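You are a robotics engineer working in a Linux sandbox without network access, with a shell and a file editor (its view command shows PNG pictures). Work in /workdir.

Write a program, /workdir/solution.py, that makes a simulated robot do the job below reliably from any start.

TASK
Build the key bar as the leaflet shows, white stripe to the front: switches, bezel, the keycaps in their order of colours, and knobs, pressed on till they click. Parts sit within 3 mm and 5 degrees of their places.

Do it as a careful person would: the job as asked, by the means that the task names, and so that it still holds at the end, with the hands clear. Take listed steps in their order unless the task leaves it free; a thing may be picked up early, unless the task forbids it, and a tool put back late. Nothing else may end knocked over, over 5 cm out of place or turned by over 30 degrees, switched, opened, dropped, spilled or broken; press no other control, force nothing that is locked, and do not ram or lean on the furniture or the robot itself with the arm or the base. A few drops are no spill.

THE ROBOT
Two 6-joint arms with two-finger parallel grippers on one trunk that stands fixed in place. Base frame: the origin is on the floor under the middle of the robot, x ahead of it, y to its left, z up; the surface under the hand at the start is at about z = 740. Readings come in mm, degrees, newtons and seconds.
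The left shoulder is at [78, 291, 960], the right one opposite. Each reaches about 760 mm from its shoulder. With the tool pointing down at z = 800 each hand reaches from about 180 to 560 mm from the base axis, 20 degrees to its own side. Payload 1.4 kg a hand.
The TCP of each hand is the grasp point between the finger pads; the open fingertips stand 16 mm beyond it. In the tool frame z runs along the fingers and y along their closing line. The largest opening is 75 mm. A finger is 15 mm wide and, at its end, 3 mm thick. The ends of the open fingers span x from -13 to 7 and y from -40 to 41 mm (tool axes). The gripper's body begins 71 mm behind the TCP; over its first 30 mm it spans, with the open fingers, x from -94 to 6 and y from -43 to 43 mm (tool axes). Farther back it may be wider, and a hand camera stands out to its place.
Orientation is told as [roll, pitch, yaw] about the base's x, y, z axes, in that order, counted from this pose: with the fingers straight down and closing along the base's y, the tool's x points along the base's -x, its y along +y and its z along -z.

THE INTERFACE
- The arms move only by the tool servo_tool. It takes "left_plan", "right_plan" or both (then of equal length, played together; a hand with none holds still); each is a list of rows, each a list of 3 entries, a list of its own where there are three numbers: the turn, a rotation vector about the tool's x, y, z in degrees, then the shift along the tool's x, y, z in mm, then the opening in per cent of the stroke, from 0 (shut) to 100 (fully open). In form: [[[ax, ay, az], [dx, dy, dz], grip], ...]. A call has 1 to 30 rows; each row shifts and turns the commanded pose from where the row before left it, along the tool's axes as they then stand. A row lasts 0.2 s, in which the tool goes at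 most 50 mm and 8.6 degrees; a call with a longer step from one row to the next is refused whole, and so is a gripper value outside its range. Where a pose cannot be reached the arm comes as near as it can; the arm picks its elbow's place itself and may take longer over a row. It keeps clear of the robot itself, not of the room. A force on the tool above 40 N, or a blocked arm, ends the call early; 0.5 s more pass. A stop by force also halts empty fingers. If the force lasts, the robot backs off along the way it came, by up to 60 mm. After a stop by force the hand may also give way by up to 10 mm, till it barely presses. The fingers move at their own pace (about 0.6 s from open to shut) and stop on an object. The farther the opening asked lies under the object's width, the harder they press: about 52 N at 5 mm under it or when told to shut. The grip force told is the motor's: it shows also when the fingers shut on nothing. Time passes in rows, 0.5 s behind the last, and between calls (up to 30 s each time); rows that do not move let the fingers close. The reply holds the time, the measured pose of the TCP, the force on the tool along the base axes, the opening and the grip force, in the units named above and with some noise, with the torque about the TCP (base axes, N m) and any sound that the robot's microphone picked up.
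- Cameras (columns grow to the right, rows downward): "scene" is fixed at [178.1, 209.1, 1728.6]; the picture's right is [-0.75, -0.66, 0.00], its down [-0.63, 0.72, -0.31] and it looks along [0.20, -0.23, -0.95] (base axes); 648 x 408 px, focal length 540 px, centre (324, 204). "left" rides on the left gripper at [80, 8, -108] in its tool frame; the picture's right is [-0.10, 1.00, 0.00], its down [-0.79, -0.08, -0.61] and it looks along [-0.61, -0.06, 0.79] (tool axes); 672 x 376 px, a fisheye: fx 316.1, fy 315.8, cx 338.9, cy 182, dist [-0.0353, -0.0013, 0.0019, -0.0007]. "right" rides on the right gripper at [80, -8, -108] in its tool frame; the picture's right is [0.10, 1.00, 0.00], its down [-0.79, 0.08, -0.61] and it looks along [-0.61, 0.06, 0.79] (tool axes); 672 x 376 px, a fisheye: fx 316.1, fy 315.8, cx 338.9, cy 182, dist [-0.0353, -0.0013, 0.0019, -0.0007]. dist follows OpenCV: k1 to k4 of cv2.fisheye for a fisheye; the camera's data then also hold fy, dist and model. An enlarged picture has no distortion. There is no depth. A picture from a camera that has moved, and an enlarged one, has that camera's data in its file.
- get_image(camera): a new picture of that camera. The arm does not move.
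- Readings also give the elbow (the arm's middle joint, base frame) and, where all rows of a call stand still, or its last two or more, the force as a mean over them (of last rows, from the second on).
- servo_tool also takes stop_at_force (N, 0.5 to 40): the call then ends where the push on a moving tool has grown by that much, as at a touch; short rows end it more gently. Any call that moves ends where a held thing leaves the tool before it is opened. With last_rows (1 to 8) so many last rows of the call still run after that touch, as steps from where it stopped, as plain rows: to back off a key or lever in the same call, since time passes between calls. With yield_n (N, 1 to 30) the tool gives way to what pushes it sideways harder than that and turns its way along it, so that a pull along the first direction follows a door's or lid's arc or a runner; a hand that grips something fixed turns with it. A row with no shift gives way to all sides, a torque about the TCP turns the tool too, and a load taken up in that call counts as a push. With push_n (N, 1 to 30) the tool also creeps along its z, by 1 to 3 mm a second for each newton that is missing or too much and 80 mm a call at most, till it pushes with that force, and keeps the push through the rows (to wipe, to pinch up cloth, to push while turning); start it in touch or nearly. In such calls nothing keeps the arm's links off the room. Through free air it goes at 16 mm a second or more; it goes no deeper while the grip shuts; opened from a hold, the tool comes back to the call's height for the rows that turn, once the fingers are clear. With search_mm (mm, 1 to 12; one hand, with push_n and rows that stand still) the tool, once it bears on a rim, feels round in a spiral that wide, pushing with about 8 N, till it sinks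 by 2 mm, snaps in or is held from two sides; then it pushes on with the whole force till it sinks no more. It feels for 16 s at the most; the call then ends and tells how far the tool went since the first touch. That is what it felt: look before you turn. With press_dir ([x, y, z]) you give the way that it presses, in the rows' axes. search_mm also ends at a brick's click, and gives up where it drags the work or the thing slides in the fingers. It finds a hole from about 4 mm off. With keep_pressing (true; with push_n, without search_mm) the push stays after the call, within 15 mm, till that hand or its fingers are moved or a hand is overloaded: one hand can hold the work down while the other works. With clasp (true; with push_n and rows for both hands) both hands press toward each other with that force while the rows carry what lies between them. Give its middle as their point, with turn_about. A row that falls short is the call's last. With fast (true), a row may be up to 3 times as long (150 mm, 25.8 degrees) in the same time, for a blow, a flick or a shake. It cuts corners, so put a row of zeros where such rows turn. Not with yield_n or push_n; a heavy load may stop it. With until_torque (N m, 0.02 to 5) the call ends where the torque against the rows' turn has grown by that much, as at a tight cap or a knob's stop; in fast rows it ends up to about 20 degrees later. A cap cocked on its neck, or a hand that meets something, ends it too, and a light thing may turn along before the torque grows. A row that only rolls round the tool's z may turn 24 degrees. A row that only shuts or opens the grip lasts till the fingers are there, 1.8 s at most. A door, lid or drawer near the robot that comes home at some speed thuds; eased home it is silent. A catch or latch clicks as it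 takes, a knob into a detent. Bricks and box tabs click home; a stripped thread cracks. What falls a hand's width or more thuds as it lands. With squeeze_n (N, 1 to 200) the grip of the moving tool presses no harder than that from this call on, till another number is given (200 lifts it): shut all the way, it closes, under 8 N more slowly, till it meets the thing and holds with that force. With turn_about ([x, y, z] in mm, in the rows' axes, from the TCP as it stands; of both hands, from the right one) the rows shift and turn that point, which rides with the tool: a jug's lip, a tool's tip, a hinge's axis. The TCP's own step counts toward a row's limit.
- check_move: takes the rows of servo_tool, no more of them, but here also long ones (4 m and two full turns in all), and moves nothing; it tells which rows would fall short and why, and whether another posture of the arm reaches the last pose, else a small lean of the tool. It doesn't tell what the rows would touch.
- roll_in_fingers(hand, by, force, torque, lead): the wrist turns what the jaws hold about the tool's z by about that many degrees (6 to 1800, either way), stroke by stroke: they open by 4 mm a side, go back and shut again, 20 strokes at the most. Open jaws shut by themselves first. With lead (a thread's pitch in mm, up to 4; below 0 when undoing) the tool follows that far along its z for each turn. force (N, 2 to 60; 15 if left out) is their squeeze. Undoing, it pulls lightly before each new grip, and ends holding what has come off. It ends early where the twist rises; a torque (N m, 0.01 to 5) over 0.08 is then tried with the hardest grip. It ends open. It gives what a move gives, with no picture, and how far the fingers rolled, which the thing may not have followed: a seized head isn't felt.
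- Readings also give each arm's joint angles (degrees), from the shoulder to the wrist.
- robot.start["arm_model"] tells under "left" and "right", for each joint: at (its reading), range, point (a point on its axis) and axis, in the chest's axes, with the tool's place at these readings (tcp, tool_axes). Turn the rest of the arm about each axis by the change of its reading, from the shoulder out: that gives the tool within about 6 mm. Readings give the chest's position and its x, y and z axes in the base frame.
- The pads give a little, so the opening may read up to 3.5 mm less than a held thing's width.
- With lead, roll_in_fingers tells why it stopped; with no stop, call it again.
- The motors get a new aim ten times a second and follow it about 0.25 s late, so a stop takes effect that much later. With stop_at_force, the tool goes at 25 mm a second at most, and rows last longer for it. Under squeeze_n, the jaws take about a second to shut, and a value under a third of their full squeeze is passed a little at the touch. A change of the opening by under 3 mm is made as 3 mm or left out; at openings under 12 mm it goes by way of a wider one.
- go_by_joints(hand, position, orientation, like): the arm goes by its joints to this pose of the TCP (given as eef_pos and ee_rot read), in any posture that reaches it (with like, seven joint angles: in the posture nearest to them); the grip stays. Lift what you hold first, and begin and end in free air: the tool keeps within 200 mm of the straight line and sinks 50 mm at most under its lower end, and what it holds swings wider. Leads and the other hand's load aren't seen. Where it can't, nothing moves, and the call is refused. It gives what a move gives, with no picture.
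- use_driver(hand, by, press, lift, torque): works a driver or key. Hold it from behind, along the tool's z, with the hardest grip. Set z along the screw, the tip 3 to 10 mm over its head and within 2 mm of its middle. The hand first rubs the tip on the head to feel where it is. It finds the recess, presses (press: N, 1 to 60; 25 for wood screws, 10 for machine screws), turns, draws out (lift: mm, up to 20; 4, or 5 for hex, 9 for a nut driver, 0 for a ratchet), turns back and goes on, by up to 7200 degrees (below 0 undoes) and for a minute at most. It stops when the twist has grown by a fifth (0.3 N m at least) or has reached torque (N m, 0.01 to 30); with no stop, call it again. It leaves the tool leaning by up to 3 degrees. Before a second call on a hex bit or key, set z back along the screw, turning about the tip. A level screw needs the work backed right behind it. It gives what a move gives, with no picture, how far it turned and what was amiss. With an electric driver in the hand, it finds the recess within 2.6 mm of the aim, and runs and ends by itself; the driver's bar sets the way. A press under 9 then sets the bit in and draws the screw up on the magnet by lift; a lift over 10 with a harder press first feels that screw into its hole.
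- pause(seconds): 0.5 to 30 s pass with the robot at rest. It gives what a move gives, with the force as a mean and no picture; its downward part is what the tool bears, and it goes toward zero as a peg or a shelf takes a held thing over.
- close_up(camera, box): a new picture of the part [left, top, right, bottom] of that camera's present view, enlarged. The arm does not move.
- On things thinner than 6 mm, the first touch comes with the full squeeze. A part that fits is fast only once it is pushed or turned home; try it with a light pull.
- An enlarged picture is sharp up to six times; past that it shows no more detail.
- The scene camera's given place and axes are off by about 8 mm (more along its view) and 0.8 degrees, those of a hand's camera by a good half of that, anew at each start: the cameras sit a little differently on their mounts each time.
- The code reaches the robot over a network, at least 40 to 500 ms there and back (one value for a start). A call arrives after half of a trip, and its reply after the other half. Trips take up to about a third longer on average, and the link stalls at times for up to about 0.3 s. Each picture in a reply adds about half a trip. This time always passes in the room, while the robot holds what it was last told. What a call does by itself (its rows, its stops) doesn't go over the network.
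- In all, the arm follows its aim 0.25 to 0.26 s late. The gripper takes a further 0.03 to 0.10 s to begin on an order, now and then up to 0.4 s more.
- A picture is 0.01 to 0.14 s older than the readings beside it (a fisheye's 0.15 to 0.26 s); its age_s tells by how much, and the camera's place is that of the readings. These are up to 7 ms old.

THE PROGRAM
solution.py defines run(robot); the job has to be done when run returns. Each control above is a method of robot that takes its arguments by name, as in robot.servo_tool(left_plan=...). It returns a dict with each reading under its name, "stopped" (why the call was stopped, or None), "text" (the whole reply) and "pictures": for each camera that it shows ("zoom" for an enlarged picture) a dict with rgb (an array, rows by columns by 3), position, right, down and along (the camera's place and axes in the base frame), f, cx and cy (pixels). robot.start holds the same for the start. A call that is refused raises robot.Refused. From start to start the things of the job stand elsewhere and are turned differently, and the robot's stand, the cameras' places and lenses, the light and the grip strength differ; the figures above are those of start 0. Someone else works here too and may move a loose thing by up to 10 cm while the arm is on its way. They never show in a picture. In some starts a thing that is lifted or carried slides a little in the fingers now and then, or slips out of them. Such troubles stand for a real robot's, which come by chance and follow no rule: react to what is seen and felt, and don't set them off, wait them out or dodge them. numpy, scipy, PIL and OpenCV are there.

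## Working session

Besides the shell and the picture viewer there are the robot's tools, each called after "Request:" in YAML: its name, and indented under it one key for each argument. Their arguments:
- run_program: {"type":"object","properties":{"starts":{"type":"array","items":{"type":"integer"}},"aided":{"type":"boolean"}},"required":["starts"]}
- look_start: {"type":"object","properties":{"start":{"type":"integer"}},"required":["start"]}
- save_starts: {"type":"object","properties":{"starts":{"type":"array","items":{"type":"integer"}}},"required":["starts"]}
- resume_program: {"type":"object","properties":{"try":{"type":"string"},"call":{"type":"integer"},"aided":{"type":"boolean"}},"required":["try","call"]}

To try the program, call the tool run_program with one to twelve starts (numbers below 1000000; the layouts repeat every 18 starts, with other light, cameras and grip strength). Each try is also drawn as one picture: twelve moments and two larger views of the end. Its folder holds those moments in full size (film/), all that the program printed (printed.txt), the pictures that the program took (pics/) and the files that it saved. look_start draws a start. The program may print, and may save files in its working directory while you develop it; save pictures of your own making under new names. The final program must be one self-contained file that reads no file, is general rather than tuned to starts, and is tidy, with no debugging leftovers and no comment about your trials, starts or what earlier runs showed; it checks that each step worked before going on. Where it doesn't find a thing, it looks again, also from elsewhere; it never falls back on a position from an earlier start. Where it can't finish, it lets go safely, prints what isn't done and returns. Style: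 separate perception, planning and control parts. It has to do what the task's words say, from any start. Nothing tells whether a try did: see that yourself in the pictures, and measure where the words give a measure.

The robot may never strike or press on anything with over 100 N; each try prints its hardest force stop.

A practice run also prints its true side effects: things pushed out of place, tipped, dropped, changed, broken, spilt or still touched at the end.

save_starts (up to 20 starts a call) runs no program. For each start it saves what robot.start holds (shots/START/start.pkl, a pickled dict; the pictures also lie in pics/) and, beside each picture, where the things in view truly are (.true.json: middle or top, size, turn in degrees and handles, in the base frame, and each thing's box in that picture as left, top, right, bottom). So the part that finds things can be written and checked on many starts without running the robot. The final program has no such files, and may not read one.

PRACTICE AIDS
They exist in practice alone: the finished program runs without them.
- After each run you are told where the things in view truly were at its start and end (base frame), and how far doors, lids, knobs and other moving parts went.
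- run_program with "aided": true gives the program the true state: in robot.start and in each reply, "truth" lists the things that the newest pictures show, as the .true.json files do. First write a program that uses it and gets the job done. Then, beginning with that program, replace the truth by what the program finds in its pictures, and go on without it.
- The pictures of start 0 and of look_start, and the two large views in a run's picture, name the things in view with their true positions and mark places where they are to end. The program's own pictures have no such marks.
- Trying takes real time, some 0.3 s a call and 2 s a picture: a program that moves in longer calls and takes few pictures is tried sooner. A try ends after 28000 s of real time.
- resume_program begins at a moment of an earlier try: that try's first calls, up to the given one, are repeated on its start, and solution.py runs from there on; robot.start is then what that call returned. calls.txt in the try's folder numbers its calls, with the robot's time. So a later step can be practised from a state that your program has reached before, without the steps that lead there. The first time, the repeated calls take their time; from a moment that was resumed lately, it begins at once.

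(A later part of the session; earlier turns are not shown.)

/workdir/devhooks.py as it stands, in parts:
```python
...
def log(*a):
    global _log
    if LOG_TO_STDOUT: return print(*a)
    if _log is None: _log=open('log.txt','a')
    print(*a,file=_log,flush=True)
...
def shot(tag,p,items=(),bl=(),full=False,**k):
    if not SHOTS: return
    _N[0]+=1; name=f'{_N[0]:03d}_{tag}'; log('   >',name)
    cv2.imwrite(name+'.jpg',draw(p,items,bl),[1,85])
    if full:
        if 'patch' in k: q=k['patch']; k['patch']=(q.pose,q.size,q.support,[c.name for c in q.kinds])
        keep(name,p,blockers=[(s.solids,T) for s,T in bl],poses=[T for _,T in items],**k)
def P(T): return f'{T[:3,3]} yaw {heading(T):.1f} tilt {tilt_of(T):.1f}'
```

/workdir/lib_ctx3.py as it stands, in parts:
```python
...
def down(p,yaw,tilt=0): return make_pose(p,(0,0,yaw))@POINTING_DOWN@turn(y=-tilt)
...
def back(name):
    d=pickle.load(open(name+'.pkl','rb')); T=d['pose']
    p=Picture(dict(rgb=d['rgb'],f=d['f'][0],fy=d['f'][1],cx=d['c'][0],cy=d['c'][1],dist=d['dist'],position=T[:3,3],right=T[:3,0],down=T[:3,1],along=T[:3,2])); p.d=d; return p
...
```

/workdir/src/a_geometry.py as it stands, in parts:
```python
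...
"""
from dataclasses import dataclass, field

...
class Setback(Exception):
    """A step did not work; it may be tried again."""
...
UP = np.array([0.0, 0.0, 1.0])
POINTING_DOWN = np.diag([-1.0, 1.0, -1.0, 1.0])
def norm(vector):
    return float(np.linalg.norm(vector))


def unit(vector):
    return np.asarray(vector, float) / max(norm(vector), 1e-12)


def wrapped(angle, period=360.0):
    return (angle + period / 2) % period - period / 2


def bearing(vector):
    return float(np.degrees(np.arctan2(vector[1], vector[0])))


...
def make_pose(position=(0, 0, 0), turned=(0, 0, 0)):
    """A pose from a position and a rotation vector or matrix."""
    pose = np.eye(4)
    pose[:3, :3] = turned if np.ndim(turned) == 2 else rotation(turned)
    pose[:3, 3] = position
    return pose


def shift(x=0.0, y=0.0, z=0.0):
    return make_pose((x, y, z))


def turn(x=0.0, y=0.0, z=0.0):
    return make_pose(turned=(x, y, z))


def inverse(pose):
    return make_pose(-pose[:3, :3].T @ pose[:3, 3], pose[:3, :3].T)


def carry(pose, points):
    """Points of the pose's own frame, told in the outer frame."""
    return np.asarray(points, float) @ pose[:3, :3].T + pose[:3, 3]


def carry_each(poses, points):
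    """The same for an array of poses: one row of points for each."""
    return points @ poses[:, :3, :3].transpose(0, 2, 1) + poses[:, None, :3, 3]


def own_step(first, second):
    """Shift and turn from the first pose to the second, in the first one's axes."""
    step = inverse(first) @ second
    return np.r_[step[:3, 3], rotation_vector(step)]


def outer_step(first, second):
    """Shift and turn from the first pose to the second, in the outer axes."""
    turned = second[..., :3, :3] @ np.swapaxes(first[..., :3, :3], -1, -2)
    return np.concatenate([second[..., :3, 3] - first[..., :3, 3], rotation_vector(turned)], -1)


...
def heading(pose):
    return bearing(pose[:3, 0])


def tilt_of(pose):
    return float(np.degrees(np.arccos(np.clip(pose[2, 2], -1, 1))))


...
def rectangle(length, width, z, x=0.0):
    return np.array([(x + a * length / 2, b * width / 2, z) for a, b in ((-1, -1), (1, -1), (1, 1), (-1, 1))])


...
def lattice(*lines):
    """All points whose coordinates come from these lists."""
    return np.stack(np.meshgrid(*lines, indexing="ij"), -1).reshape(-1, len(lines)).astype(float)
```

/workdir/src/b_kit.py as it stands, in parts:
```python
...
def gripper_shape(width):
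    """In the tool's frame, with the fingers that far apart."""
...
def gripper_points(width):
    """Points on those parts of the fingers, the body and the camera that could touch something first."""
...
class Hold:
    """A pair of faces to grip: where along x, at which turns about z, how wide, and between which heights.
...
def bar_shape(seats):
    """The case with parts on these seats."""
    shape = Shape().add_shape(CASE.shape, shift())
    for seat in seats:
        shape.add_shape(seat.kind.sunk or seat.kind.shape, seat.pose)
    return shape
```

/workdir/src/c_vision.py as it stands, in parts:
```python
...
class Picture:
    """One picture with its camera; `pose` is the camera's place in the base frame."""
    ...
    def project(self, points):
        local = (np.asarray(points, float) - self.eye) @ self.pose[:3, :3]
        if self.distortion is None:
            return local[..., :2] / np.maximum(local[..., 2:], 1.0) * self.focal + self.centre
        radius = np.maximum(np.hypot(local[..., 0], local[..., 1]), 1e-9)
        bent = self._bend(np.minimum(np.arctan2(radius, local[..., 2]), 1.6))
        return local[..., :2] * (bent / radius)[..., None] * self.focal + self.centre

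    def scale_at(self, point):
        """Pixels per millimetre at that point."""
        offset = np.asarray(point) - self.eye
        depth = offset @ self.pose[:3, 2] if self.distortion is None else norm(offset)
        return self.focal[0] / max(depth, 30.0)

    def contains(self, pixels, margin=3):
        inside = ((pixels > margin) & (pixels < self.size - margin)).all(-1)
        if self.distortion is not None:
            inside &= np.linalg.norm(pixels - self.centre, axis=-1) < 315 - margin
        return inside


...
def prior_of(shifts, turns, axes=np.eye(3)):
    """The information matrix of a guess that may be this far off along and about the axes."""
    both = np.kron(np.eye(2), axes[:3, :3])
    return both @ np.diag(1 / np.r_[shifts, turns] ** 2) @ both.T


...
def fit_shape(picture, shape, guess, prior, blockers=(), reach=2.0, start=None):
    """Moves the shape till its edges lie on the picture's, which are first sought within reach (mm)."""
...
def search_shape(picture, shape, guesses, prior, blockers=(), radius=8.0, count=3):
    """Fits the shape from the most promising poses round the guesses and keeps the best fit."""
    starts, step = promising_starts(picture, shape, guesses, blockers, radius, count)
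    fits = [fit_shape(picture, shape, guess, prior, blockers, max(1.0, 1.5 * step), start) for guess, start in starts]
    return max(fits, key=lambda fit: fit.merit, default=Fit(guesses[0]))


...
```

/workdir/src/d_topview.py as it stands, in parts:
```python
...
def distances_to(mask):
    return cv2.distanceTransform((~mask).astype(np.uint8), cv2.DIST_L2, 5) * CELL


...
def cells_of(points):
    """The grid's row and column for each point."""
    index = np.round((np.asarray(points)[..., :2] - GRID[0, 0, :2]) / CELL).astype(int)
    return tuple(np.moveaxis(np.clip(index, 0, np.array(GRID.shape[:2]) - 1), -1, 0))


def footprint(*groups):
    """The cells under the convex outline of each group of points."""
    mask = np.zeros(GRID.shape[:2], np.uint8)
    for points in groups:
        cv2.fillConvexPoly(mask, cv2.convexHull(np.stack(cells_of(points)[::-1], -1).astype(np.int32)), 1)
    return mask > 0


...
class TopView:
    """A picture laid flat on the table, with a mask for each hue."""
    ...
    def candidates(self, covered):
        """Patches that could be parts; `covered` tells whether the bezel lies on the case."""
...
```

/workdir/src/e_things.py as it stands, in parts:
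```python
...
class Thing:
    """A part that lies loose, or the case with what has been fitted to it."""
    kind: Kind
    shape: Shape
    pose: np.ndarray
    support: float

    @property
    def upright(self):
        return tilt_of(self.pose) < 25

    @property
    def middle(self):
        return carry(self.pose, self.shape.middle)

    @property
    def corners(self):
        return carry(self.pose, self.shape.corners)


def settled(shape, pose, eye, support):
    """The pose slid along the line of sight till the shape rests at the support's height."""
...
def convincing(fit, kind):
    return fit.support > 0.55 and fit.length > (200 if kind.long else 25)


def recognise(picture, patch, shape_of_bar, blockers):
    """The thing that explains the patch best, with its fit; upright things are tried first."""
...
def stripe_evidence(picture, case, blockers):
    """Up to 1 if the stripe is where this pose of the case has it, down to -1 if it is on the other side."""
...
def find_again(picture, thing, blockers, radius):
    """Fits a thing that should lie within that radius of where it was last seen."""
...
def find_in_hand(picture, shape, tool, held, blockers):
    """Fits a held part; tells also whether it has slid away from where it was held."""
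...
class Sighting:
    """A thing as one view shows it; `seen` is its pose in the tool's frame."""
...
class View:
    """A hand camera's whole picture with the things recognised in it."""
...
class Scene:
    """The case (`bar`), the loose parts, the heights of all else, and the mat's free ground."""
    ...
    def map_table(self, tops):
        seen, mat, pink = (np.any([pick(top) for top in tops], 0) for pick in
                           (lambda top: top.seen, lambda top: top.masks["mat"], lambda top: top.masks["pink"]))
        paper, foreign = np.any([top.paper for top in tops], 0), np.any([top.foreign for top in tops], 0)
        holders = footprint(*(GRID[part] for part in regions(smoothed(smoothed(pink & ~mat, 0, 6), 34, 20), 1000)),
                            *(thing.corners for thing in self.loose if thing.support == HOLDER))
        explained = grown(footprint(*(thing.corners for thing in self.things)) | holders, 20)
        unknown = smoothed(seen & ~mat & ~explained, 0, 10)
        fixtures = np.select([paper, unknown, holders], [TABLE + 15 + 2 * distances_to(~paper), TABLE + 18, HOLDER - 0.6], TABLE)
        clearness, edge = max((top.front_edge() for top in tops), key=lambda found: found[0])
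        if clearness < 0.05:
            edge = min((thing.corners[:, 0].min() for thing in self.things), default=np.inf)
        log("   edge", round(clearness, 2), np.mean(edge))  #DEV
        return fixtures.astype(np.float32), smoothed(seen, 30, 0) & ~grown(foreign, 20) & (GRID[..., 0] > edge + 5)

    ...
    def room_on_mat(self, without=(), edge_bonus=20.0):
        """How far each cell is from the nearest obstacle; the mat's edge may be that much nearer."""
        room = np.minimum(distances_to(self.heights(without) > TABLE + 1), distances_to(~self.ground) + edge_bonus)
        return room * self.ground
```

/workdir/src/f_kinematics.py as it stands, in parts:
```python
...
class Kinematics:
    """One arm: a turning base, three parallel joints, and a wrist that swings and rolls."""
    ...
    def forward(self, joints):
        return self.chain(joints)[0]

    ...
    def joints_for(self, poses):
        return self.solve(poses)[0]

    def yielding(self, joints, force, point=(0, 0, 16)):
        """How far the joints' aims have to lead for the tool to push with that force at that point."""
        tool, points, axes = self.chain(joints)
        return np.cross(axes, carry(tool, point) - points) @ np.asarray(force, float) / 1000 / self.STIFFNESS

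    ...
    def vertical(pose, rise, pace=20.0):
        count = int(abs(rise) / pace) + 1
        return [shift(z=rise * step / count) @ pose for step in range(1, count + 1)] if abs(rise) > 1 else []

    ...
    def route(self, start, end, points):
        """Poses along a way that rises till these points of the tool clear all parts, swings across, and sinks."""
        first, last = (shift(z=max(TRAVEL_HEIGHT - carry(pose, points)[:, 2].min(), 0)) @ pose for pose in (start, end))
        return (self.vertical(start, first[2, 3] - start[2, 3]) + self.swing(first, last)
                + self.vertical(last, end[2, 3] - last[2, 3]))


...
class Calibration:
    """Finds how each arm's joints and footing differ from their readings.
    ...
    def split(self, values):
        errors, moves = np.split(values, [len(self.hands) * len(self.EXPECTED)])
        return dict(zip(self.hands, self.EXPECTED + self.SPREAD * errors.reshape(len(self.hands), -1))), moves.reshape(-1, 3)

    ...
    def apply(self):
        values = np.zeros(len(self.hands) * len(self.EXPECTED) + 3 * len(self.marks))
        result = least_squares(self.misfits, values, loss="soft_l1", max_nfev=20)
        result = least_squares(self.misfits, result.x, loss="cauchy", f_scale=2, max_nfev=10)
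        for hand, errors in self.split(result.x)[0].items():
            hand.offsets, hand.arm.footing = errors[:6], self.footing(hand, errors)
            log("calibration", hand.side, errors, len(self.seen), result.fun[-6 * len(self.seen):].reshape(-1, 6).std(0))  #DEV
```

```bash
cd /workdir && python3 - <<'EOF'
p='src/e_things.py'; s=open(p).read()
s=s.replace('''        if clearness < 0.05:
            edge = min((thing.corners[:, 0].min() for thing in self.things), default=np.inf)
''','''        corners = np.vstack([thing.corners for thing in self.things] + [GRID[-1, 0]])
        if clearness < 0.05 or (corners[:, 0] < edge[cells_of(corners)[1]] - 10).any():
            edge = corners[:, 0].min()
''')
s=s.replace('''    @property
    def corners(self):
        return carry(self.pose, self.shape.corners)
''','''    @property
    def corners(self):
        return carry(self.pose, self.shape.corners)

    @property
    def frame(self):
        """A level frame with the thing's own y: at its origin or, if it is tipped, under its middle."""
        position = self.pose[:3, 3] if self.upright else (*self.middle[:2], self.corners[:, 2].min())
        return make_pose(position, (0, 0, bearing(self.pose[:3, 1]) - 90))

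    @property
    def holds(self):
        return self.kind.holds if self.upright else [Hold(0, (0, 180), self.kind.holds[0].width, (2.5, 13), False)]
''')
open(p,'w').write(s)
EOF
cat > src/g_planner.py <<'EOF'
# ======================================================================================
# Planning: where to work, and how to take each part there
# ======================================================================================

TILTS = (0, 10, 20, 30, 40, 48, 55, -10, -20, -30)
FINGER_PLAY = 13.0
PAD = np.array([point for point in lattice(np.arange(-30, 8), [0], np.arange(-10, 17))
                if point[0] >= -4 - (16 - point[2]) * 0.89])


def grip_pose(x, angle, tilt, heights):
    """The tool in a level frame: the fingertips end at the lower height, and what touches has its middle at x."""
    tilted = POINTING_DOWN @ turn(y=-tilt)
    pad = carry(tilted, PAD)
    rise = heights[0] - pad[:, 2].min()
    middle = pad[pad[:, 2] + rise < heights[1], 0].mean()
    return shift(x) @ turn(z=angle) @ shift(-middle, 0, rise) @ tilted


def level_poses(xs, ys, yaws):
    """Poses on the table for all these places and turns."""
    places = lattice(xs, ys, [TABLE])
    poses = np.tile([turn(z=yaw) for yaw in yaws], (len(places), 1, 1))
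    poses[:, :3, 3] = np.repeat(places, len(yaws), 0)
    return poses


def lying(shape, tip=0.0):
    """The shape tipped by that angle, with its middle over the origin and its lowest corner at the origin's height."""
    pose = turn(y=tip) @ shift(*-shape.middle)
    return shift(z=-carry(pose, shape.corners)[:, 2].min()) @ pose


def spine_of(kind):
    """Points along the middle of a part, and how far it reaches from them."""
    return (lattice(np.linspace(-85, 85, 11), [0], [0]), 26.0) if kind.long else (np.zeros((1, 3)), 12.0)


@dataclass(eq=False)
class Grip:
    """One way to take a thing; `pose` is the tool's in the thing's level frame."""
    hand: "Hand"
    hold: Hold
    tilt: float
    pose: np.ndarray
    cost: float = 0.0

    @property
    def opening(self):
        return self.hold.width + FINGER_PLAY

    @property
    def final(self):
        return self.hold.final and abs(self.tilt) <= 20


@dataclass
class Move:
    """Take the thing with this grip and bring it to the goal; `last` tells whether that is its place."""
    cost: float
    grip: Grip
    goal: np.ndarray
    last: bool


class Planner:
    """Costs have no unit: setting a thing down to take it anew costs REGRIP, and what cannot be done is infinite."""

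    REGRIP, MOVE_CASE = 3.0, 8.0
    SPOTS = (np.arange(270, 640, 22), np.arange(-420, 440, 22))

    def __init__(self, hands, scene):
        self.hands, self.scene = hands, scene

    def obstacles(self, *without):
        """Two maps of heights: one that the gripper has to clear, and a roomier one that it should."""
        return [self.scene.heights(without, margin) for margin in (3, 8)]

    @staticmethod
    def reach_costs(hand, tools):
        room = hand.arm.room(tools)
        lifted = np.minimum(room, hand.arm.room(shift(z=30) @ tools))
        return np.where(room < 2, np.inf, 0.07 * np.maximum(25 - lifted, 0))

    def stance_costs(self, grip, tools, obstacles):
        costs = self.reach_costs(grip.hand, tools)
        able = np.isfinite(costs)
        points = carry_each(tools[able], gripper_points(grip.opening))
        cells = cells_of(points)
        for heights, price in zip(obstacles, (np.inf, 1.5)):
            costs[able] += np.where((points[..., 2] > heights[cells] + 0.3).all(1), 0, price)
        return costs

    def all_grips(self, holds, tilts):
        return [Grip(hand, hold, tilt, grip_pose(hold.x, angle, tilt, hold.heights), abs(tilt) / 25 + 0.5 * (hold.x != 0))
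                for hold in holds for angle in hold.turns for tilt in tilts for hand in self.hands]

    def grips_for(self, thing):
        """The ways in which the thing can be taken where it lies, the best first."""
        obstacles, frame = self.obstacles(thing), thing.frame
        grips = self.all_grips(thing.holds, TILTS)
        for grip in grips:
            grip.cost += self.stance_costs(grip, (frame @ grip.pose)[None], obstacles)[0]
        return sorted((grip for grip in grips if np.isfinite(grip.cost)), key=lambda grip: grip.cost)

    def allows(self, thing, grip):
        return np.isfinite(self.stance_costs(grip, (thing.frame @ grip.pose)[None], self.obstacles(thing))[0])

    def best_goal(self, kind, grip, place, obstacles):
        """The cost of the best way to hold a part in its place with the fingers across the bar, and its pose then."""
        turns = np.array([turn(z=angle) for angle in ([0] if kind is CASE else range(0, 360, kind.period))])
        askew = 1 - np.abs((turns @ grip.pose)[:, 1, 1])
        costs = self.stance_costs(grip, place @ turns @ grip.pose, obstacles) + np.where(askew < 0.2, 5 * askew, np.inf)
        return costs.min() + (grip.tilt / 11) ** 2, place @ turns[costs.argmin()]

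    def passable(self, thing, move):
        """Whether the arm can swing the thing to the goal within its joints' limits and past the leaflet."""
        arm, held = move.grip.hand.arm, inverse(thing.frame @ move.grip.pose) @ thing.pose
        cargo = carry(held, thing.shape.corners)
        tools = np.array(arm.route(thing.pose @ inverse(held), move.goal @ inverse(held), cargo))
        joints, points = arm.joints_for(tools), carry_each(tools, cargo)
        return (((joints > arm.limits[:, 0] - 2) & (joints < arm.limits[:, 1] + 2)).all()
                and (self.scene.fixtures[cells_of(points)] < np.maximum(points[..., 2] - 10, TRAVEL_HEIGHT - 20)).all())

    def direct_moves(self, thing, grips, place):
        obstacles, moves = self.obstacles(thing, self.scene.bar), []
        for grip in grips:
            if grip.final:
                cost, goal = self.best_goal(thing.kind, grip, place, obstacles)
                moves.append(Move(grip.cost + cost, grip, goal, True))
        return moves

    def free_spots(self, thing, place):
        """Level poses at which the thing has room on the mat, also with the case in the place it is to take."""
        spots = level_poses(*self.SPOTS, range(0, 360, 15))
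        spine, radius = spine_of(thing.kind)
        room = self.scene.room_on_mat([thing])
        if thing.kind is not CASE:
            room = np.minimum(room, distances_to(footprint(carry(place, CASE.shape.corners))) - 10)
        spare = room[cells_of(carry_each(spots, spine))].min(1) - radius
        return spots[spare > 14], 0.04 * np.maximum(36 - spare[spare > 14], 0)

    def onward_costs(self, thing, poses, place, obstacles):
        """What it would cost to take the thing upright from each pose to its place."""
        costs, at_place = np.full(len(poses), np.inf), self.obstacles(thing, self.scene.bar)
        holds = [Hold(hold.x, QUARTERS if len(hold.turns) > 4 else hold.turns, hold.width, hold.heights)
                 for hold in thing.kind.holds if hold.final]
        for grip in self.all_grips(holds, (0, 15)):
            placing = self.best_goal(thing.kind, grip, place, at_place)[0]
            if np.isfinite(placing):
                costs = np.minimum(costs, grip.cost + placing + self.stance_costs(grip, poses @ grip.pose, obstacles))
        return costs

    def staging_moves(self, thing, grips, place, case):
        """Moves that set the thing down where it is better to take; a tipped one is turned toward upright."""
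        shape = thing.shape if thing.kind is CASE else thing.kind.shape
        obstacles, (spots, onward) = self.obstacles(thing), self.free_spots(thing, case)
        onward += np.minimum(self.onward_costs(thing, spots @ lying(shape), place, obstacles), 8 * self.REGRIP)
        onward += self.REGRIP + np.linalg.norm(spots[:, :2, 3] - thing.middle[:2], axis=1) / 300
        tipped = tilt_of(thing.pose)
        tips = [0] if thing.upright else [0, 12, 24] if tipped < 120 else [thing.kind.tipped[0] + more for more in (0, 15)]
        moves = []
        for grip in grips[:12 if thing.upright else None]:
            tool = inverse(thing.pose) @ thing.frame @ grip.pose
            for tip in tips:
                goals = spots @ lying(shape, tip)
                costs = grip.cost + tip / 12 + onward + self.stance_costs(grip, goals @ tool, obstacles)
                moves += [Move(costs[index], grip, goals[index], False) for index in np.argsort(costs)[:8]]
        return moves

    def cheapest(self, thing, moves):
        ranked = sorted((move for move in moves if np.isfinite(move.cost)), key=lambda move: move.cost)
        return next((move for move in ranked if self.passable(thing, move)), None)

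    def move_for(self, thing, place, enough):
        """The next move that brings the thing to its place; a direct one is taken if it costs less than enough."""
        grips = self.grips_for(thing)
        moves = self.direct_moves(thing, grips, place)
        move = self.cheapest(thing, moves)
        if move is None or move.cost > enough:
            move = self.cheapest(thing, moves + self.staging_moves(thing, grips, place, self.scene.bar.pose))
        if move is None:
            raise Setback(f"no way was found to move the {thing.kind.name}")
        return move

    def move_aside(self, thing, case, grips=None):
        """A move that sets the thing down clear of that pose of the case."""
        seats = [seat.pose for seat in SEATS if seat.kind is thing.kind] or [shift()]
        move = self.cheapest(thing, self.staging_moves(thing, grips or self.grips_for(thing), case @ seats[0], case))
        if move is None:
            raise Setback(f"no place was found for the {thing.kind.name}")
        return move

    def handiest(self, kind, place):
        """The loose thing of this kind that is easiest to bring to the place."""
        things = [thing for thing in self.scene.loose if thing.kind is kind]
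        if not things:
            raise Setback(f"the next {kind.name} was not found")
        return min(things, key=lambda thing: min(
            (move.cost for move in self.direct_moves(thing, self.grips_for(thing), place)), default=np.inf))

    def stance_over(self, place, height):
        """A hand and its pose for the fingertips to stand that high over a place on the bar."""
        grips = self.all_grips([Hold(0, (0, 180), 0, (height, height + 1))], (0, 15))
        grip = min(grips, key=lambda grip: grip.cost + self.reach_costs(grip.hand, place @ grip.pose))
        return grip.hand, grip.pose

    def in_the_way(self, cases):
        """For each loose thing, which of these poses of the case it is in the way of."""
        spine, radius = spine_of(CASE)
        cells = cells_of(carry_each(cases, spine))
        return {thing: distances_to(footprint(thing.corners))[cells].min(1) < radius + 24 for thing in self.scene.loose}

    def fitting_costs(self, cases, seat):
        """What it would cost to fit the seat's part with the case in each of these poses."""
        takes = [grip for thing in self.scene.loose if thing.kind is seat.kind
                 for grip in self.grips_for(thing) if grip.final and grip.tilt == 0]
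        hold = seat.kind.holds[0]
        costs = [self.reach_costs(grip.hand, cases @ seat.pose @ grip.pose)
                 + min([take.cost for take in takes if take.hand is grip.hand] + [self.REGRIP])
                 for grip in self.all_grips([Hold(0, (0, 180), hold.width, hold.heights)], [0])]
        return np.min(costs, 0)

    def work_spot(self, seats):
        """Where the case should lie for these seats to be filled; None if it is best left where it is."""
        bar = self.scene.bar
        cases = level_poses(*(np.arange(line[0], line[-1], 10) for line in self.SPOTS), [STRIPE_TO_FRONT]) @ shift(z=CASE_HEIGHT)
        spine, radius = spine_of(CASE)
        spare = self.scene.room_on_mat(self.scene.things)[cells_of(carry_each(cases, spine))].min(1) - radius
        costs = self.MOVE_CASE + np.where(spare < 16, np.inf, 0.1 * np.maximum(36 - spare, 0))
        for thing, blocked in self.in_the_way(cases).items():
            costs += np.where(blocked, self.REGRIP if thing.support == TABLE and not thing.kind.long else np.inf, 0)
        grips = self.all_grips(CASE.holds[:1], [0])
        costs += np.min([self.reach_costs(grip.hand, cases @ grip.pose) for grip in grips], 0)
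        cases = np.concatenate([cases, bar.pose[None]])
        costs = np.r_[costs, 0 if faces_front(bar.pose) else np.inf] + sum(self.fitting_costs(cases, seat) for seat in seats)
        log("work spot", P(cases[costs.argmin()]), costs.min().round(1), "stay", costs[-1].round(1))  #DEV
        if not np.isfinite(costs.min()):
            raise Setback("no place was found to work at")
        return cases[costs.argmin()] if costs.min() < costs[-1] else None


def faces_front(case):
    return abs(wrapped(heading(case) - STRIPE_TO_FRONT)) < 4
EOF
cat > src/h_hand.py <<'EOF'
# ======================================================================================
# Control: one hand with its camera
# ======================================================================================

class Link:
    """The robot, its latest readings, and how often something was heard to snap home."""

    def __init__(self, robot):
        self.robot, self.readings, self.snaps = robot, robot.start, 0

    def call(self, name, **arguments):
        try:
            reply = getattr(self.robot, name)(**arguments)
        except self.robot.Refused as refusal:
            raise Setback(f"{name} was refused: {refusal}") from refusal
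        self.readings = {**self.readings, **reply}
        sounds = " ".join(line for line in reply["text"].splitlines() if line.startswith("heard"))
        self.snaps += "snap" in sounds or "click" in sounds
        log_call(name, arguments, reply)  #DEV
        return reply


class Hand:
    """Poses and joint angles are the true ones as far as known: the readings plus the calibrated offsets."""

    STROKE = 75.0
    DRAG = np.array([0.28, 0.7, 0.55, 0.5, 0.4, 0.5])
    SIDEWAYS = np.array([True, False, False, False, True, True])
    LOOSE = np.array([0, 0, 0, 0, 0.9, 0.7])
    RUN_UP = 24.0

    def __init__(self, link, side):
        start = link.robot.start
        self.link, self.side = link, side
        self.model, self.arm = Kinematics(start, side), Kinematics(start, side)
        self.offsets = np.zeros(6)
        self.command, self.opening, self.load = self.read_pose, self.STROKE, 0.0
        self.fisheye = Picture(start["pictures"][side])
        self.mount = inverse(self.read_pose) @ self.fisheye.pose
        self.trims = {True: np.zeros(3), False: np.zeros(3)}
        self.cargo = np.zeros((0, 3))

    def reading(self, name):
        return self.link.readings[f"{self.side}_{name}"]

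    @property
    def read_pose(self):
        turned = Rotation.from_euler("xyz", self.reading("ee_rot"), degrees=True).as_matrix()
        return make_pose(self.reading("eef_pos"), turned) @ POINTING_DOWN

    @property
    def read_joints(self):
        return self.model.joints_for(self.read_pose)

    @property
    def joints(self):
        return self.read_joints + self.offsets

    @property
    def pose(self):
        return self.arm.forward(self.joints)

    @property
    def width(self):
        return self.reading("gripper_width")

    @property
    def push(self):
        """How hard the tool bears down."""
        return self.reading("force")[2]

    @property
    def blockers(self):
        return [(gripper_shape(self.width), self.pose)]

    def look(self, point=None, size=None):
        """The camera's whole view, or an enlarged one of that size (mm) round the point."""
        self.fisheye.pose = self.pose @ self.mount
        if point is None:
            data = self.link.call("get_image", camera=self.side)["pictures"][self.side]
        else:
            half = np.clip(size * self.fisheye.scale_at(point) / 2, 30, 186)
            centre = np.clip(self.fisheye.project(point), half, self.fisheye.size - half)
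            box = np.r_[centre - half, centre + half].round().astype(int).tolist()
            data = self.link.call("close_up", camera=self.side, box=box)["pictures"]["zoom"]
        return Picture(data, self.fisheye.pose)

    def align_camera(self):
        """Finds how the camera sits on the hand from its view of the open fingers; tells whether that worked."""
        tool = self.pose
        fit = search_shape(self.look(tool[:3, 3], 125), gripper_shape(self.width), [tool],
                           prior_of((8, 8, 8), (0.5, 0.5, 0.5)), radius=10)
        log("camera", self.side, own_step(tool, fit.pose), round(fit.support, 2))  #DEV
        if fit.support > 0.6:
            self.mount = inverse(fit.pose) @ tool @ self.mount
        return fit.support > 0.6

    def rows_for(self, aims):
        """Rows that send the joints through these aims, one each unless the step is too long for that."""
        rows = []
        for aim in aims:
            leading = aim - self.offsets + self.arm.yielding(aim, self.load * UP)
            goal = self.model.forward(np.clip(leading, *(self.model.limits + (0.3, -0.3)).T))
            step = own_step(self.command, goal)
            for remaining in range(int(max(norm(step[:3]) / 45, norm(step[3:]) / 8)) + 1, 0, -1):
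                step = own_step(self.command, goal) / remaining
                rows.append([step[3:].tolist(), step[:3].tolist(), 100 * self.opening / self.STROKE])
                self.command = self.command @ make_pose(step[:3], step[3:])
        return rows

    def send(self, rows, **options):
        for first in range(0, len(rows), 30):
            before = self.command
            self.command = self.read_pose
            reply = self.link.call("servo_tool", **{f"{self.side}_plan": rows[first:first + 30]}, **options)
            if reply["stopped"] or "now the measured" in reply["text"]:
                self.command = self.read_pose
                lost = "left the tool" in reply["text"]
                raise (Setback if lost else Bump)(f"the {self.side} arm {reply['stopped']}")
            self.command = before

    def play(self, aims, **options):
        self.send(self.rows_for(aims), **options)

    def follow(self, poses, **options):
        """Goes through these poses, each joint leading by as much as its friction holds it back."""
        behind, lead, aims = self.joints, np.zeros(6), []
        for joints in self.arm.joints_for(poses):
            lead = np.clip(lead + joints - behind, -self.DRAG, self.DRAG)
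            aims.append(joints + lead)
            behind = joints
        self.play(aims + aims[-1:], **options)

    def set_opening(self, opening, **options):
        """Moves the fingers alone; the joints' aims are first set where the joints stand, so that they stay."""
        rows = self.rows_for([self.joints])
        self.opening = min(opening, self.STROKE)
        self.send(rows + [[[0, 0, 0], [0, 0, 0], 100 * self.opening / self.STROKE]], **options)

    def rise(self, height, pace=20.0, **options):
        """Straight up by that much, or as far as the arm reaches."""
        self.follow(self.arm.vertical(self.pose, height, pace), **options)

    def travel(self, target):
        """Goes to the target: up till the hand and its cargo clear all parts, across, and down."""
        self.follow(self.arm.route(self.pose, target, np.vstack([gripper_points(self.width), self.cargo])))

    def lower(self, target, to_touch, point=(0, 0, 16)):
        """Comes straight down on the target, and learns from how far that point of the tool misses.

        The way down is brisk, since slow joints stick and jump. The joints that act sideways are set
        before it, the wrist's only if they are well off; the base makes up for their rest.
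        """
        now, spot, trim = self.joints, carry(target, point), self.trims[to_touch]
        outward = unit((spot - self.arm.base) * (1, 1, 0))
        axes = np.array([outward, np.cross(UP, outward), UP])
        aim = shift(*(trim @ axes)) @ target
        goal = self.arm.joints_for(aim)
        kept = np.where(np.abs(now - goal) < self.LOOSE, now - goal, 0)
        aside = (carry(self.arm.forward(goal + kept), point) - carry(aim, point)) @ axes[1]
        kept[0] = -self.arm.signs[0] * np.degrees(aside / ((spot - self.arm.base) @ outward))
        wanted = goal + kept - now
        kick = self.SIDEWAYS * self.DRAG * np.sign(wanted) * (np.abs(wanted) > 0.04)
        way = [self.arm.joints_for(shift(z=height) @ aim) + kept for height in (self.RUN_UP, 16, 9, 4, 0)]
        lead = ~self.SIDEWAYS * self.DRAG * 0.7 * np.sign(way[-1] - way[0])
        ending = [self.arm.joints_for(shift(z=-4) @ aim) + kept + lead] if to_touch else [way[-1] + lead, way[-1]]
        self.play([now + way[0] - way[1] - lead, way[0] - lead + kick, way[0] - lead + kick]
                  + [joints + lead for joints in way] + ending)
        miss = axes @ (carry(self.pose, point) - spot)
        if to_touch:
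            miss[2] = max(miss[2], 0) if self.push < 2.5 else -1.0 * (self.push > 9)
        trim[:] = np.clip(trim - 0.65 * np.clip(miss, -5, 5), -9, 9)

    def press(self, forces, point=(0, 0, 16), depth=0.0):
        """Sinks by the depth and pushes straight down, ever harder; tells whether something snapped home."""
        snaps, force = self.link.snaps, 0.0
        if depth > 1:
            self.rise(-depth - 0.1, 4)
        joints = self.joints
        per_newton = self.arm.yielding(joints, -UP, point)
        for goal in forces:
            if self.link.snaps == snaps:
                self.play([joints + per_newton * push for push in (force / 2 + goal / 2, goal, goal)])
                force = goal
        self.play([joints + per_newton * push for push in (force / 2, 1.0)])
        return self.link.snaps > snaps
EOF
cat > src/i_job.py <<'EOF'
# ======================================================================================
# Control: looking over the table
# ======================================================================================

class Crew:
    """Both hands; one works while the other keeps out of the way."""

    # Stations: distance from the arm's base, swing inward, height, tilt outward, roll.
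    PARK = (240, -15, 960, 0, 0)
    ROUNDS = ([(260, 15, 1000, 0, 0), (300, 38, 1000, 0, 30), (400, 32, 920, 10, -30),
               (380, 26, 1000, 10, 0), (460, 14, 1000, 20, 0), (300, 2, 1000, 0, 30)],
              [(380, 50, 1000, 10, 30), (460, 22, 1000, 20, 30), (520, 2, 930, 28, 0),
               (380, -4, 1000, 10, 30), (220, -10, 1000, 0, 30)])

    def __init__(self, link):
        self.hands = [Hand(link, side) for side in ("left", "right")]
        self.afield, self.aligned, self.calibrated = set(self.hands), set(), False
        self.random = np.random.default_rng(0)

    def park(self, but=None):
        for hand in self.hands:
            if hand in self.afield and hand is not but:
                hand.travel(hand.arm.station(*self.PARK))
                self.afield.remove(hand)

    def take(self, hand):
        self.park(but=hand)
        self.afield.add(hand)
        return hand

    def align_cameras(self):
        for hand in self.hands:
            for station in [None] + self.ROUNDS[0]:
                if station and hand not in self.aligned:
                    self.take(hand).opening = hand.STROKE
                    hand.travel(hand.arm.station(*station))
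                if hand not in self.aligned and hand.align_camera():
                    self.aligned.add(hand)

    def observe(self, hand, fitted, earlier):
        """Takes a whole view, and an enlarged one of each patch that this hand has not seen often enough."""
        view = View(hand, hand.read_joints, hand.look(), gripper_shape(hand.width))
        shot("view", view.picture, (), (), True, tool=hand.pose, width=hand.width)  #DEV
        blockers, shape, zooms = hand.blockers, bar_shape(fitted), []
        known = [sighting.thing for other in earlier if other.hand is hand or self.calibrated
                 for sighting in other.sightings if sighting.fit.support > 0.7]
        for patch in TopView(view.picture, blockers).candidates(any(seat.kind is BEZEL for seat in fitted)):
            point, kind = patch.pose[:3, 3], patch.kinds[0]
            same = [thing for thing in known if norm(thing.middle[:2] - point[:2]) < 18 and thing.kind in patch.kinds]
            enough = 6 if kind is CASE or kind.long and not self.calibrated else 2 if self.calibrated or kind is SWITCH else 3
            if len(same) >= enough or not any(seat.kind in patch.kinds for seat in set(SEATS) - set(fitted)) and kind is not CASE:
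                continue
            outline = carry(patch.pose, rectangle(*patch.size + 20, 0))
            if not any(zoom.contains(zoom.project(outline)).all() for zoom in zooms if not kind.long):
                zooms.append(hand.look(point, patch.size[0] + 60 if kind.long else 130))
            zoom = next((zoom for zoom in zooms if not kind.long and zoom.contains(zoom.project(outline)).all()), zooms[-1])
            found = recognise(zoom, patch, shape, blockers)
            if found:
                stripe = stripe_evidence(zoom, found[1].pose, blockers) if kind is CASE else 0.0
                view.sightings.append(Sighting(*found, inverse(hand.pose) @ found[1].pose, stripe))
            if kind.long:
                zooms.pop()
        return view

    def survey(self, fitted):
        """Looks from station after station till the case and all loose parts are found."""
        self.align_cameras()
        views = []
        for stations in self.ROUNDS:
            for hand in sorted(self.hands, key=lambda hand: hand not in self.afield):
                self.take(hand).opening = 0
                for station in stations:
                    elsewhere = self.random.uniform(-1, 0.5, 5) * (30, 8, 20, 0, 15) * self.calibrated
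                    hand.travel(hand.arm.station(*station + elsewhere))
                    views.append(self.observe(hand, fitted, views))
            if not self.calibrated:
                Calibration(self.hands, views).apply()
                self.calibrated = True
            scene = Scene(views)
            log_scene(scene)  #DEV
            wanted = [seat.kind for seat in SEATS if seat not in fitted]
            if scene.bar and all([thing.kind for thing in scene.loose].count(kind) >= wanted.count(kind) for kind in wanted):
                break
        if scene.bar is None:
            raise Setback("the case and its stripe were not found")
        return scene


# ======================================================================================
# Control: handling one thing
# ======================================================================================

def locate(hand, scene, thing, point, radius, others=()):
    """Measures a thing that should lie within that radius of where it was last seen."""
    picture = hand.look(point, 230 if thing.kind.long else 56 + 2 * radius)
    near = [other for other in scene.things if other is not thing and norm(other.middle - point) < 160]
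    blockers = hand.blockers + list(others) + [(other.shape, other.pose) for other in near]
    fit = find_again(picture, thing, blockers, radius)
    log("   located", thing.kind.name, outer_step(thing.pose, fit.pose), round(fit.support, 2), round(fit.length))  #DEV
    shot("locate", picture, [(thing.shape, fit.pose)], blockers, fit.support < 0.7, guess=thing.pose, kind=thing.kind.name)  #DEV
    if not convincing(fit, thing.kind):
        raise Setback(f"the {thing.kind.name} is not where it was")
    thing.pose = fit.pose
    return picture


class Handling:
    """One thing in one hand, from taking it to letting it go; `held` is its pose in the tool's frame."""

    PUSHES = (8, 14, 20, 26, 31)
    DITHER = [(0, 0)] * 4 + [(0.7, 0), (-0.7, 0), (0, 0.7), (0, -0.7)] * 2

    def __init__(self, scene, thing, grip):
        self.scene, self.thing, self.grip = scene, thing, grip
        self.hand, self.kind, self.held, self.expected = grip.hand, thing.kind, None, None

    @property
    def pose(self):
        return self.hand.pose @ self.held

    def reach(self, planner):
        """Brings the open fingers round the thing, guided by sight."""
        hand, thing, grip = self.hand, self.thing, self.grip
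        hand.opening = grip.opening
        hand.travel(shift(z=32) @ thing.frame @ grip.pose)
        locate(hand, self.scene, thing, thing.middle + thing.frame[:3, 0] * grip.hold.x, 14)
        if not planner.allows(thing, grip):
            raise Setback(f"the {self.kind.name} cannot be taken as planned")
        for _ in range(7):
            hand.lower(thing.frame @ grip.pose, False)
            locate(hand, self.scene, thing, thing.middle + thing.frame[:3, 0] * grip.hold.x, 3)
            miss = outer_step(thing.frame @ grip.pose, hand.pose)
            log("   pick miss", miss, hand.trims[False])  #DEV
            if norm(miss[:2]) < 2.3 and abs(miss[2]) < 1.4:
                return
        raise Setback(f"the fingers did not come round the {self.kind.name}")

    def lift(self):
        """Shuts the fingers, which squares the thing up between them, and lifts it."""
        hand, thing = self.hand, self.thing
        hand.set_opening(0, squeeze_n=45 if self.kind.long else 30)
        if abs(hand.width + 0.8 - self.grip.hold.width) > 2.3:
            raise Setback(f"the fingers shut at {hand.width:.1f} mm, not on the {self.kind.name}")
        x, _, z, _, lean, _ = own_step(hand.pose, thing.frame @ self.grip.pose)
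        thing.shape = thing.shape if self.kind is CASE else self.kind.shape
        self.expected = make_pose((x, 0, z), (0, lean, 0)) @ inverse(thing.frame @ self.grip.pose) @ thing.pose
        self.held, hand.cargo = self.expected, carry(self.expected, thing.shape.corners)
        hand.load = 3.0 if self.kind is CASE else 0.0
        hand.rise(32)
        self.check_hold()

    def check_hold(self, others=()):
        """Measures how the thing sits in the fingers, and gives the picture."""
        hand = self.hand
        if hand.width < self.grip.hold.width - 4:
            raise Setback(f"the {self.kind.name} has slipped from the fingers")
        picture = hand.look(carry(hand.pose, (0, 0, 16)), 240 if self.kind.long else 70)
        fit, slid = find_in_hand(picture, self.thing.shape, hand.pose, self.expected, hand.blockers + list(others))
        log("   held", own_step(self.expected, inverse(hand.pose) @ fit.pose), round(fit.support, 2), round(fit.length), "SLID" * slid)  #DEV
        shot("held", picture, [(self.thing.shape, fit.pose)], hand.blockers, fit.support < 0.6 or slid, tool=hand.pose, held=self.expected, kind=self.kind.name)  #DEV
        if fit.support < 0.3:
            raise Setback(f"the {self.kind.name} does not sit in the fingers as it should")
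        self.held = inverse(hand.pose) @ fit.pose
        self.expected = self.held if slid else self.expected
        return picture

    def let_go(self):
        hand = self.hand
        self.held, hand.cargo, hand.load = None, hand.cargo[:0], 0.0
        hand.set_opening(max(hand.width + 10, hand.opening))
        hand.rise(36)

    def land(self, goal):
        try:
            self.hand.lower(goal @ inverse(self.held), True, self.held[:3, 3])
        except Bump:
            self.hand.play([self.hand.joints])

    def set_down(self, goal):
        """Sets the thing down on the table and checks that it lies there."""
        hand, thing = self.hand, self.thing
        hand.travel(shift(z=30) @ goal @ inverse(self.held))
        self.check_hold()
        for _ in range(4):
            self.land(goal)
            log("   set down", outer_step(goal, self.pose), hand.push)  #DEV
            if self.pose[2, 3] - goal[2, 3] < (4 if hand.push > 4 else 0):
                break
        else:
            raise Setback(f"the {self.kind.name} did not come down on the table")
        thing.pose, thing.support = self.pose, TABLE
        if tilt_of(goal) < 30:
            thing.pose = shift(*thing.middle[:2], TABLE) @ turn(z=heading(thing.frame)) @ lying(thing.shape)
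        self.let_go()
        locate(hand, self.scene, thing, thing.middle + thing.frame[:3, 0] * self.grip.hold.x, 9)

    def sight(self, place):
        """How far the held part is beside and above its place on the bar."""
        bar = self.scene.bar
        picture = self.check_hold([(bar.shape, bar.pose)])
        blockers = self.hand.blockers + [(self.thing.shape, self.pose)]
        fit = fit_shape(picture, bar.shape, bar.pose, prior_of((2, 2, 1), (0.7, 0.7, 1)), blockers, 2.5)
        if fit.support > 0.5:
            bar.pose = fit.pose
        log("   bar", round(fit.support, 2), round(fit.length), "SIGHT", outer_step(place, inverse(bar.pose) @ self.pose), self.hand.trims[True])  #DEV
        shot("sight", picture, [(self.thing.shape, self.pose), (bar.shape, fit.pose)], self.hand.blockers)  #DEV
        return miss_of(self.kind, place, inverse(bar.pose) @ self.pose)

    def fit_on(self, place):
        """Lands the part on its place in the bar's frame till it is in, and presses it; tells whether it snapped."""
        hand, kind, bar = self.hand, self.kind, self.scene.bar
        hand.travel(bar.pose @ shift(0, -58 * kind.long, 42) @ place @ inverse(self.held))
        locate(hand, self.scene, bar, carry(bar.pose, place[:3, 3]), 22, [(self.thing.shape, self.pose)])
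        self.sight(place)
        snaps = hand.link.snaps
        for dither in self.DITHER:
            self.land(bar.pose @ shift(*dither, kind.entry) @ place)
            aside, height = self.sight(place)
            entered = aside < 2 and height < kind.perch - 1.8
            if hand.link.snaps == snaps and (entered or aside < 0.7 and height < kind.perch + 3):
                hand.press(self.PUSHES[:1] if kind is BEZEL else self.PUSHES, self.held[:3, 3],
                           height - kind.proud if kind.entry > kind.proud else 0)
                aside, height = self.sight(place)
            if hand.link.snaps > snaps or aside < 1.5 and height < kind.proud + 1.2:
                self.let_go()
                return hand.link.snaps > snaps
        raise Setback(f"the {kind.name} did not go on")


def miss_of(kind, place, pose):
    """How far a part at this pose is beside and above its place, at the worst."""
    points = lattice(SHAFTS if kind.long else [0], [0], [0])
    misses = carry(pose, points) - carry(place, points)
    return np.linalg.norm(misses[:, :2], axis=1).max(), misses[:, 2].max()


# ======================================================================================
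# Control: the job
# ======================================================================================

class Job:
    """Fills the seats in the leaflet's order; after a setback it looks over the table again."""

    SETBACKS_PER_STEP = 7

    def __init__(self, robot):
        self.crew = Crew(Link(robot))
        self.scene = self.planner = self.handling = None
        self.fitted, self.tried = [], set()

    @property
    def remaining(self):
        return [seat for seat in SEATS if seat not in self.fitted]

    def take(self, thing, grip):
        self.crew.take(grip.hand)
        log("TAKE", thing.kind.name, P(thing.pose), grip.hand.side, "x", grip.hold.x, "tilt", grip.tilt, "joints", grip.hand.arm.joints_for(thing.frame @ grip.pose))  #DEV
        self.handling = Handling(self.scene, thing, grip)
        self.handling.reach(self.planner)
        self.handling.lift()
        return self.handling

    def fetch(self, thing, place):
        """Takes the thing in a grip that can put it in the place, if need be after setting it down elsewhere."""
        for enough in (Planner.REGRIP, 20, 20, np.inf):
            move = self.planner.move_for(thing, place, enough)
            log("PLAN", round(move.cost, 1), "last" if move.last else "stage", P(move.goal))  #DEV
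            handling = self.take(thing, move.grip)
            if move.last:
                return handling, move.goal
            handling.set_down(move.goal)
        raise Setback(f"the {thing.kind.name} could not be taken in the right way")

    def arrange_case(self):
        """Lays the case with its stripe to the front where the hands can work on it."""
        bar, spot = self.scene.bar, self.planner.work_spot(self.remaining)
        if spot is None:
            return
        for thing, blocked in self.planner.in_the_way(spot[None]).items():
            if blocked[0]:
                move = self.planner.move_aside(thing, spot)
                self.take(thing, move.grip).set_down(move.goal)
        handling, goal = self.fetch(bar, spot)
        handling.set_down(goal)
        if not faces_front(bar.pose) or norm(bar.pose[:2, 3] - spot[:2, 3]) > 12:
            raise Setback("the case does not lie as it should")

    def inspect(self, hand, seat):
        """How high over the seat its part lies; None if it is not there."""
        bar = self.scene.bar
        place = bar.pose @ seat.pose
        part = Thing(seat.kind, seat.kind.sunk or seat.kind.shape, place, bar.pose[2, 3])
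        picture = hand.look(part.middle, 240 if seat.kind.long else 80)
        rest = bar_shape([other for other in self.fitted if other is not seat])
        base = fit_shape(picture, rest, bar.pose, prior_of((2, 2, 1), (0.7, 0.7, 1)), hand.blockers + [(part.shape, place)], 2.5)
        case = base.pose if base.support > 0.5 else bar.pose
        fit = fit_shape(picture, part.shape, case @ seat.pose, prior_of((0.5, 0.5, 2), (1, 1, 2)), hand.blockers + [(rest, case)])
        aside, height = miss_of(seat.kind, seat.pose, inverse(case) @ fit.pose)
        log("   inspect", seat.kind.name, outer_step(seat.pose, inverse(case) @ fit.pose), round(fit.support, 2), round(fit.length), "bar", round(base.support, 2))  #DEV
        shot("inspect", picture, [(part.shape, fit.pose), (rest, base.pose)], hand.blockers)  #DEV
        return height if fit.support > 0.5 and aside < 2 else None

    def hover_over(self, seat):
        """Brings a hand with shut fingers over the seat; gives it, and its pose on top of the part."""
        bar = self.scene.bar
        place = seat.pose @ shift(68 * (seat.kind is BEZEL))
        hand, stance = self.planner.stance_over(bar.pose @ place, seat.kind.shape.corners[:, 2].max())
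        self.crew.take(hand).opening = 0
        hand.travel(shift(z=36) @ bar.pose @ place @ stance)
        locate(hand, self.scene, bar, carry(bar.pose, place[:3, 3]), 22)
        return hand, bar.pose @ place @ stance

    def push_home(self, seat):
        """Presses on the seat's part, if it is there, with shut fingers; tells whether it is home."""
        hand, tool = self.hover_over(seat)
        height = self.inspect(hand, seat)
        if height is None:
            return False
        snaps = hand.link.snaps
        hand.lower(shift(z=height) @ tool, True)
        if hand.link.snaps == snaps:
            hand.press(Handling.PUSHES)
        hand.rise(36)
        height = self.inspect(hand, seat)
        return height is not None and (hand.link.snaps > snaps or height < 0.9)

    def install(self, seat):
        """Puts a part on the seat; tells whether it is home."""
        bar = self.scene.bar
        thing = self.planner.handiest(seat.kind, bar.pose @ seat.pose)
        handling, goal = self.fetch(thing, bar.pose @ seat.pose)
        self.tried.add(seat)
        snapped = handling.fit_on(inverse(bar.pose) @ goal)
        self.scene.loose.remove(thing)
        height = self.inspect(handling.hand, seat)
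        return height is not None and (snapped or seat.kind is BEZEL and height < 1.5)

    def fill(self, seat):
        log("SEAT", SEATS.index(seat), seat.kind.name, self.crew.hands[0].link.readings["time_s"])  #DEV
        if not (seat in self.tried and self.push_home(seat) or self.install(seat) or self.push_home(seat)):
            raise Setback(f"the {seat.kind.name} is not on its seat")
        self.fitted.append(seat)
        self.scene.bar.shape = bar_shape(self.fitted)

    def check_bar(self):
        """Looks at the finished bar once more; a part that is not on its seat is to be fitted again."""
        for seat in SEATS[len(SOCKETS) + 1:]:
            if self.inspect(self.hover_over(seat)[0], seat) is None:
                self.fitted.remove(seat)
                raise Setback(f"the {seat.kind.name} is not on its seat")
        if abs(wrapped(heading(self.scene.bar.pose) - STRIPE_TO_FRONT)) > 8:
            raise Setback("the bar has turned")

    def free_hands(self):
        """Sets down what is held, on a free spot or else right below, and lifts the hands clear."""
        handling, self.handling = self.handling, None
        if handling is None:
            return
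        hand, thing = handling.hand, handling.thing
        if handling.held is not None and hand.width > 1.5:
            try:
                hand.rise(30)
                thing.pose = handling.pose
                grip = Grip(hand, handling.grip.hold, handling.grip.tilt, inverse(thing.frame) @ hand.pose)
                handling.set_down(self.planner.move_aside(thing, self.scene.bar.pose, [grip]).goal)
            except Setback:
                if handling.held is not None:
                    with suppress(Bump):
                        hand.rise(TABLE - 3 - carry(hand.pose, hand.cargo)[:, 2].min(), 5, stop_at_force=8)
        handling.let_go()

    def work(self):
        self.scene = self.crew.survey(self.fitted)
        self.planner = Planner(self.crew.hands, self.scene)
        self.arrange_case()
        for seat in self.remaining:
            self.fill(seat)
        self.check_bar()

    def carry_out(self):
        """Works till the bar is built or one step has failed too often; tells whether it is built."""
        setbacks = [0] * (len(SEATS) + 1)
        while max(setbacks) < self.SETBACKS_PER_STEP:
            try:
                self.work()
                return True
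            except Setback as setback:
                print(f"Setback: {setback}.")
                log("SETBACK", setback)  #DEV
                setbacks[len(self.fitted)] += 1
            with suppress(Setback):
                self.free_hands()
        return False


def run(robot):
    job = Job(robot)
    built = job.carry_out()
    with suppress(Setback):
        job.crew.park()
    if built:
        print("The key bar is built.")
    else:
        print("Not done:", ", ".join(seat.kind.name for seat in job.remaining) or "the last check of the bar")
EOF
sed -i 's/^from dataclasses import/from contextlib import suppress\nfrom dataclasses import/' src/a_geometry.py
cat >> devhooks.py <<'EOF'
def log_call(name,a,r):
    if name!='servo_tool': return
    side='left' if 'left_plan' in a else 'right'
    extra=[l for l in r['text'].split('\n') if l and not l.startswith(('left_','right_','chest','time_s','left joints allow','right joints allow','stops so far'))]
    log(f"      {r['time_s']:.1f} {side[0]} n{len(a[side+'_plan'])}",np.array(r[side+'_eef_pos']),'F',np.array(r.get(side+'_mean force',r[side+'_force'])).round(0),'w',r[side+'_gripper_width'],extra or '')
def draw_scene(scene):
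    h=scene.heights(); im=cv2.applyColorMap(np.clip((h-740)*5,0,255).astype(np.uint8),cv2.COLORMAP_JET); im[(h<741)&scene.ground]=230; im[(h<741)&~scene.ground]=120
    return im[::-1,::-1].copy()
def log_scene(scene):
    for t in scene.things: log('THING',t.kind.name,P(t.pose),t.support)
    if SHOTS:
        _N[0]+=1; cv2.imwrite(f'{_N[0]:03d}_scene.png',draw_scene(scene))
EOF
cat > build.py <<'EOF'
import sys,glob
text='\n\n'.join(open(f).read().strip('\n')+'\n' for f in sorted(glob.glob('/workdir/src/*.py')))
if 'final' in sys.argv: text=''.join(l for l in text.splitlines(True) if not l.rstrip().endswith('#DEV'))
else:
    text+='\n\n'+open('/workdir/devhooks.py').read()
    for a in sys.argv[1:]: text+='\n'+open(a).read()
open('/workdir/solution.py','w').write(text); compile(text,'solution.py','exec'); print(len(text.splitlines()),'lines')
EOF
cat > only_survey.py <<'EOF'
def run(robot):
    job=Job(robot); t=_time.time()
    scene=job.crew.survey([]); log('survey took',_time.time()-t)
    _pickle.dump(dict(things=[(t.kind.name,t.pose,t.support) for t in scene.things],fixtures=scene.fixtures,ground=scene.ground,cal=[(h.offsets,h.arm.footing) for h in job.crew.hands]),open('scene.pkl','wb'))
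    job.crew.park()
EOF
python3 build.py only_survey.py
```

```text
1976 lines
```

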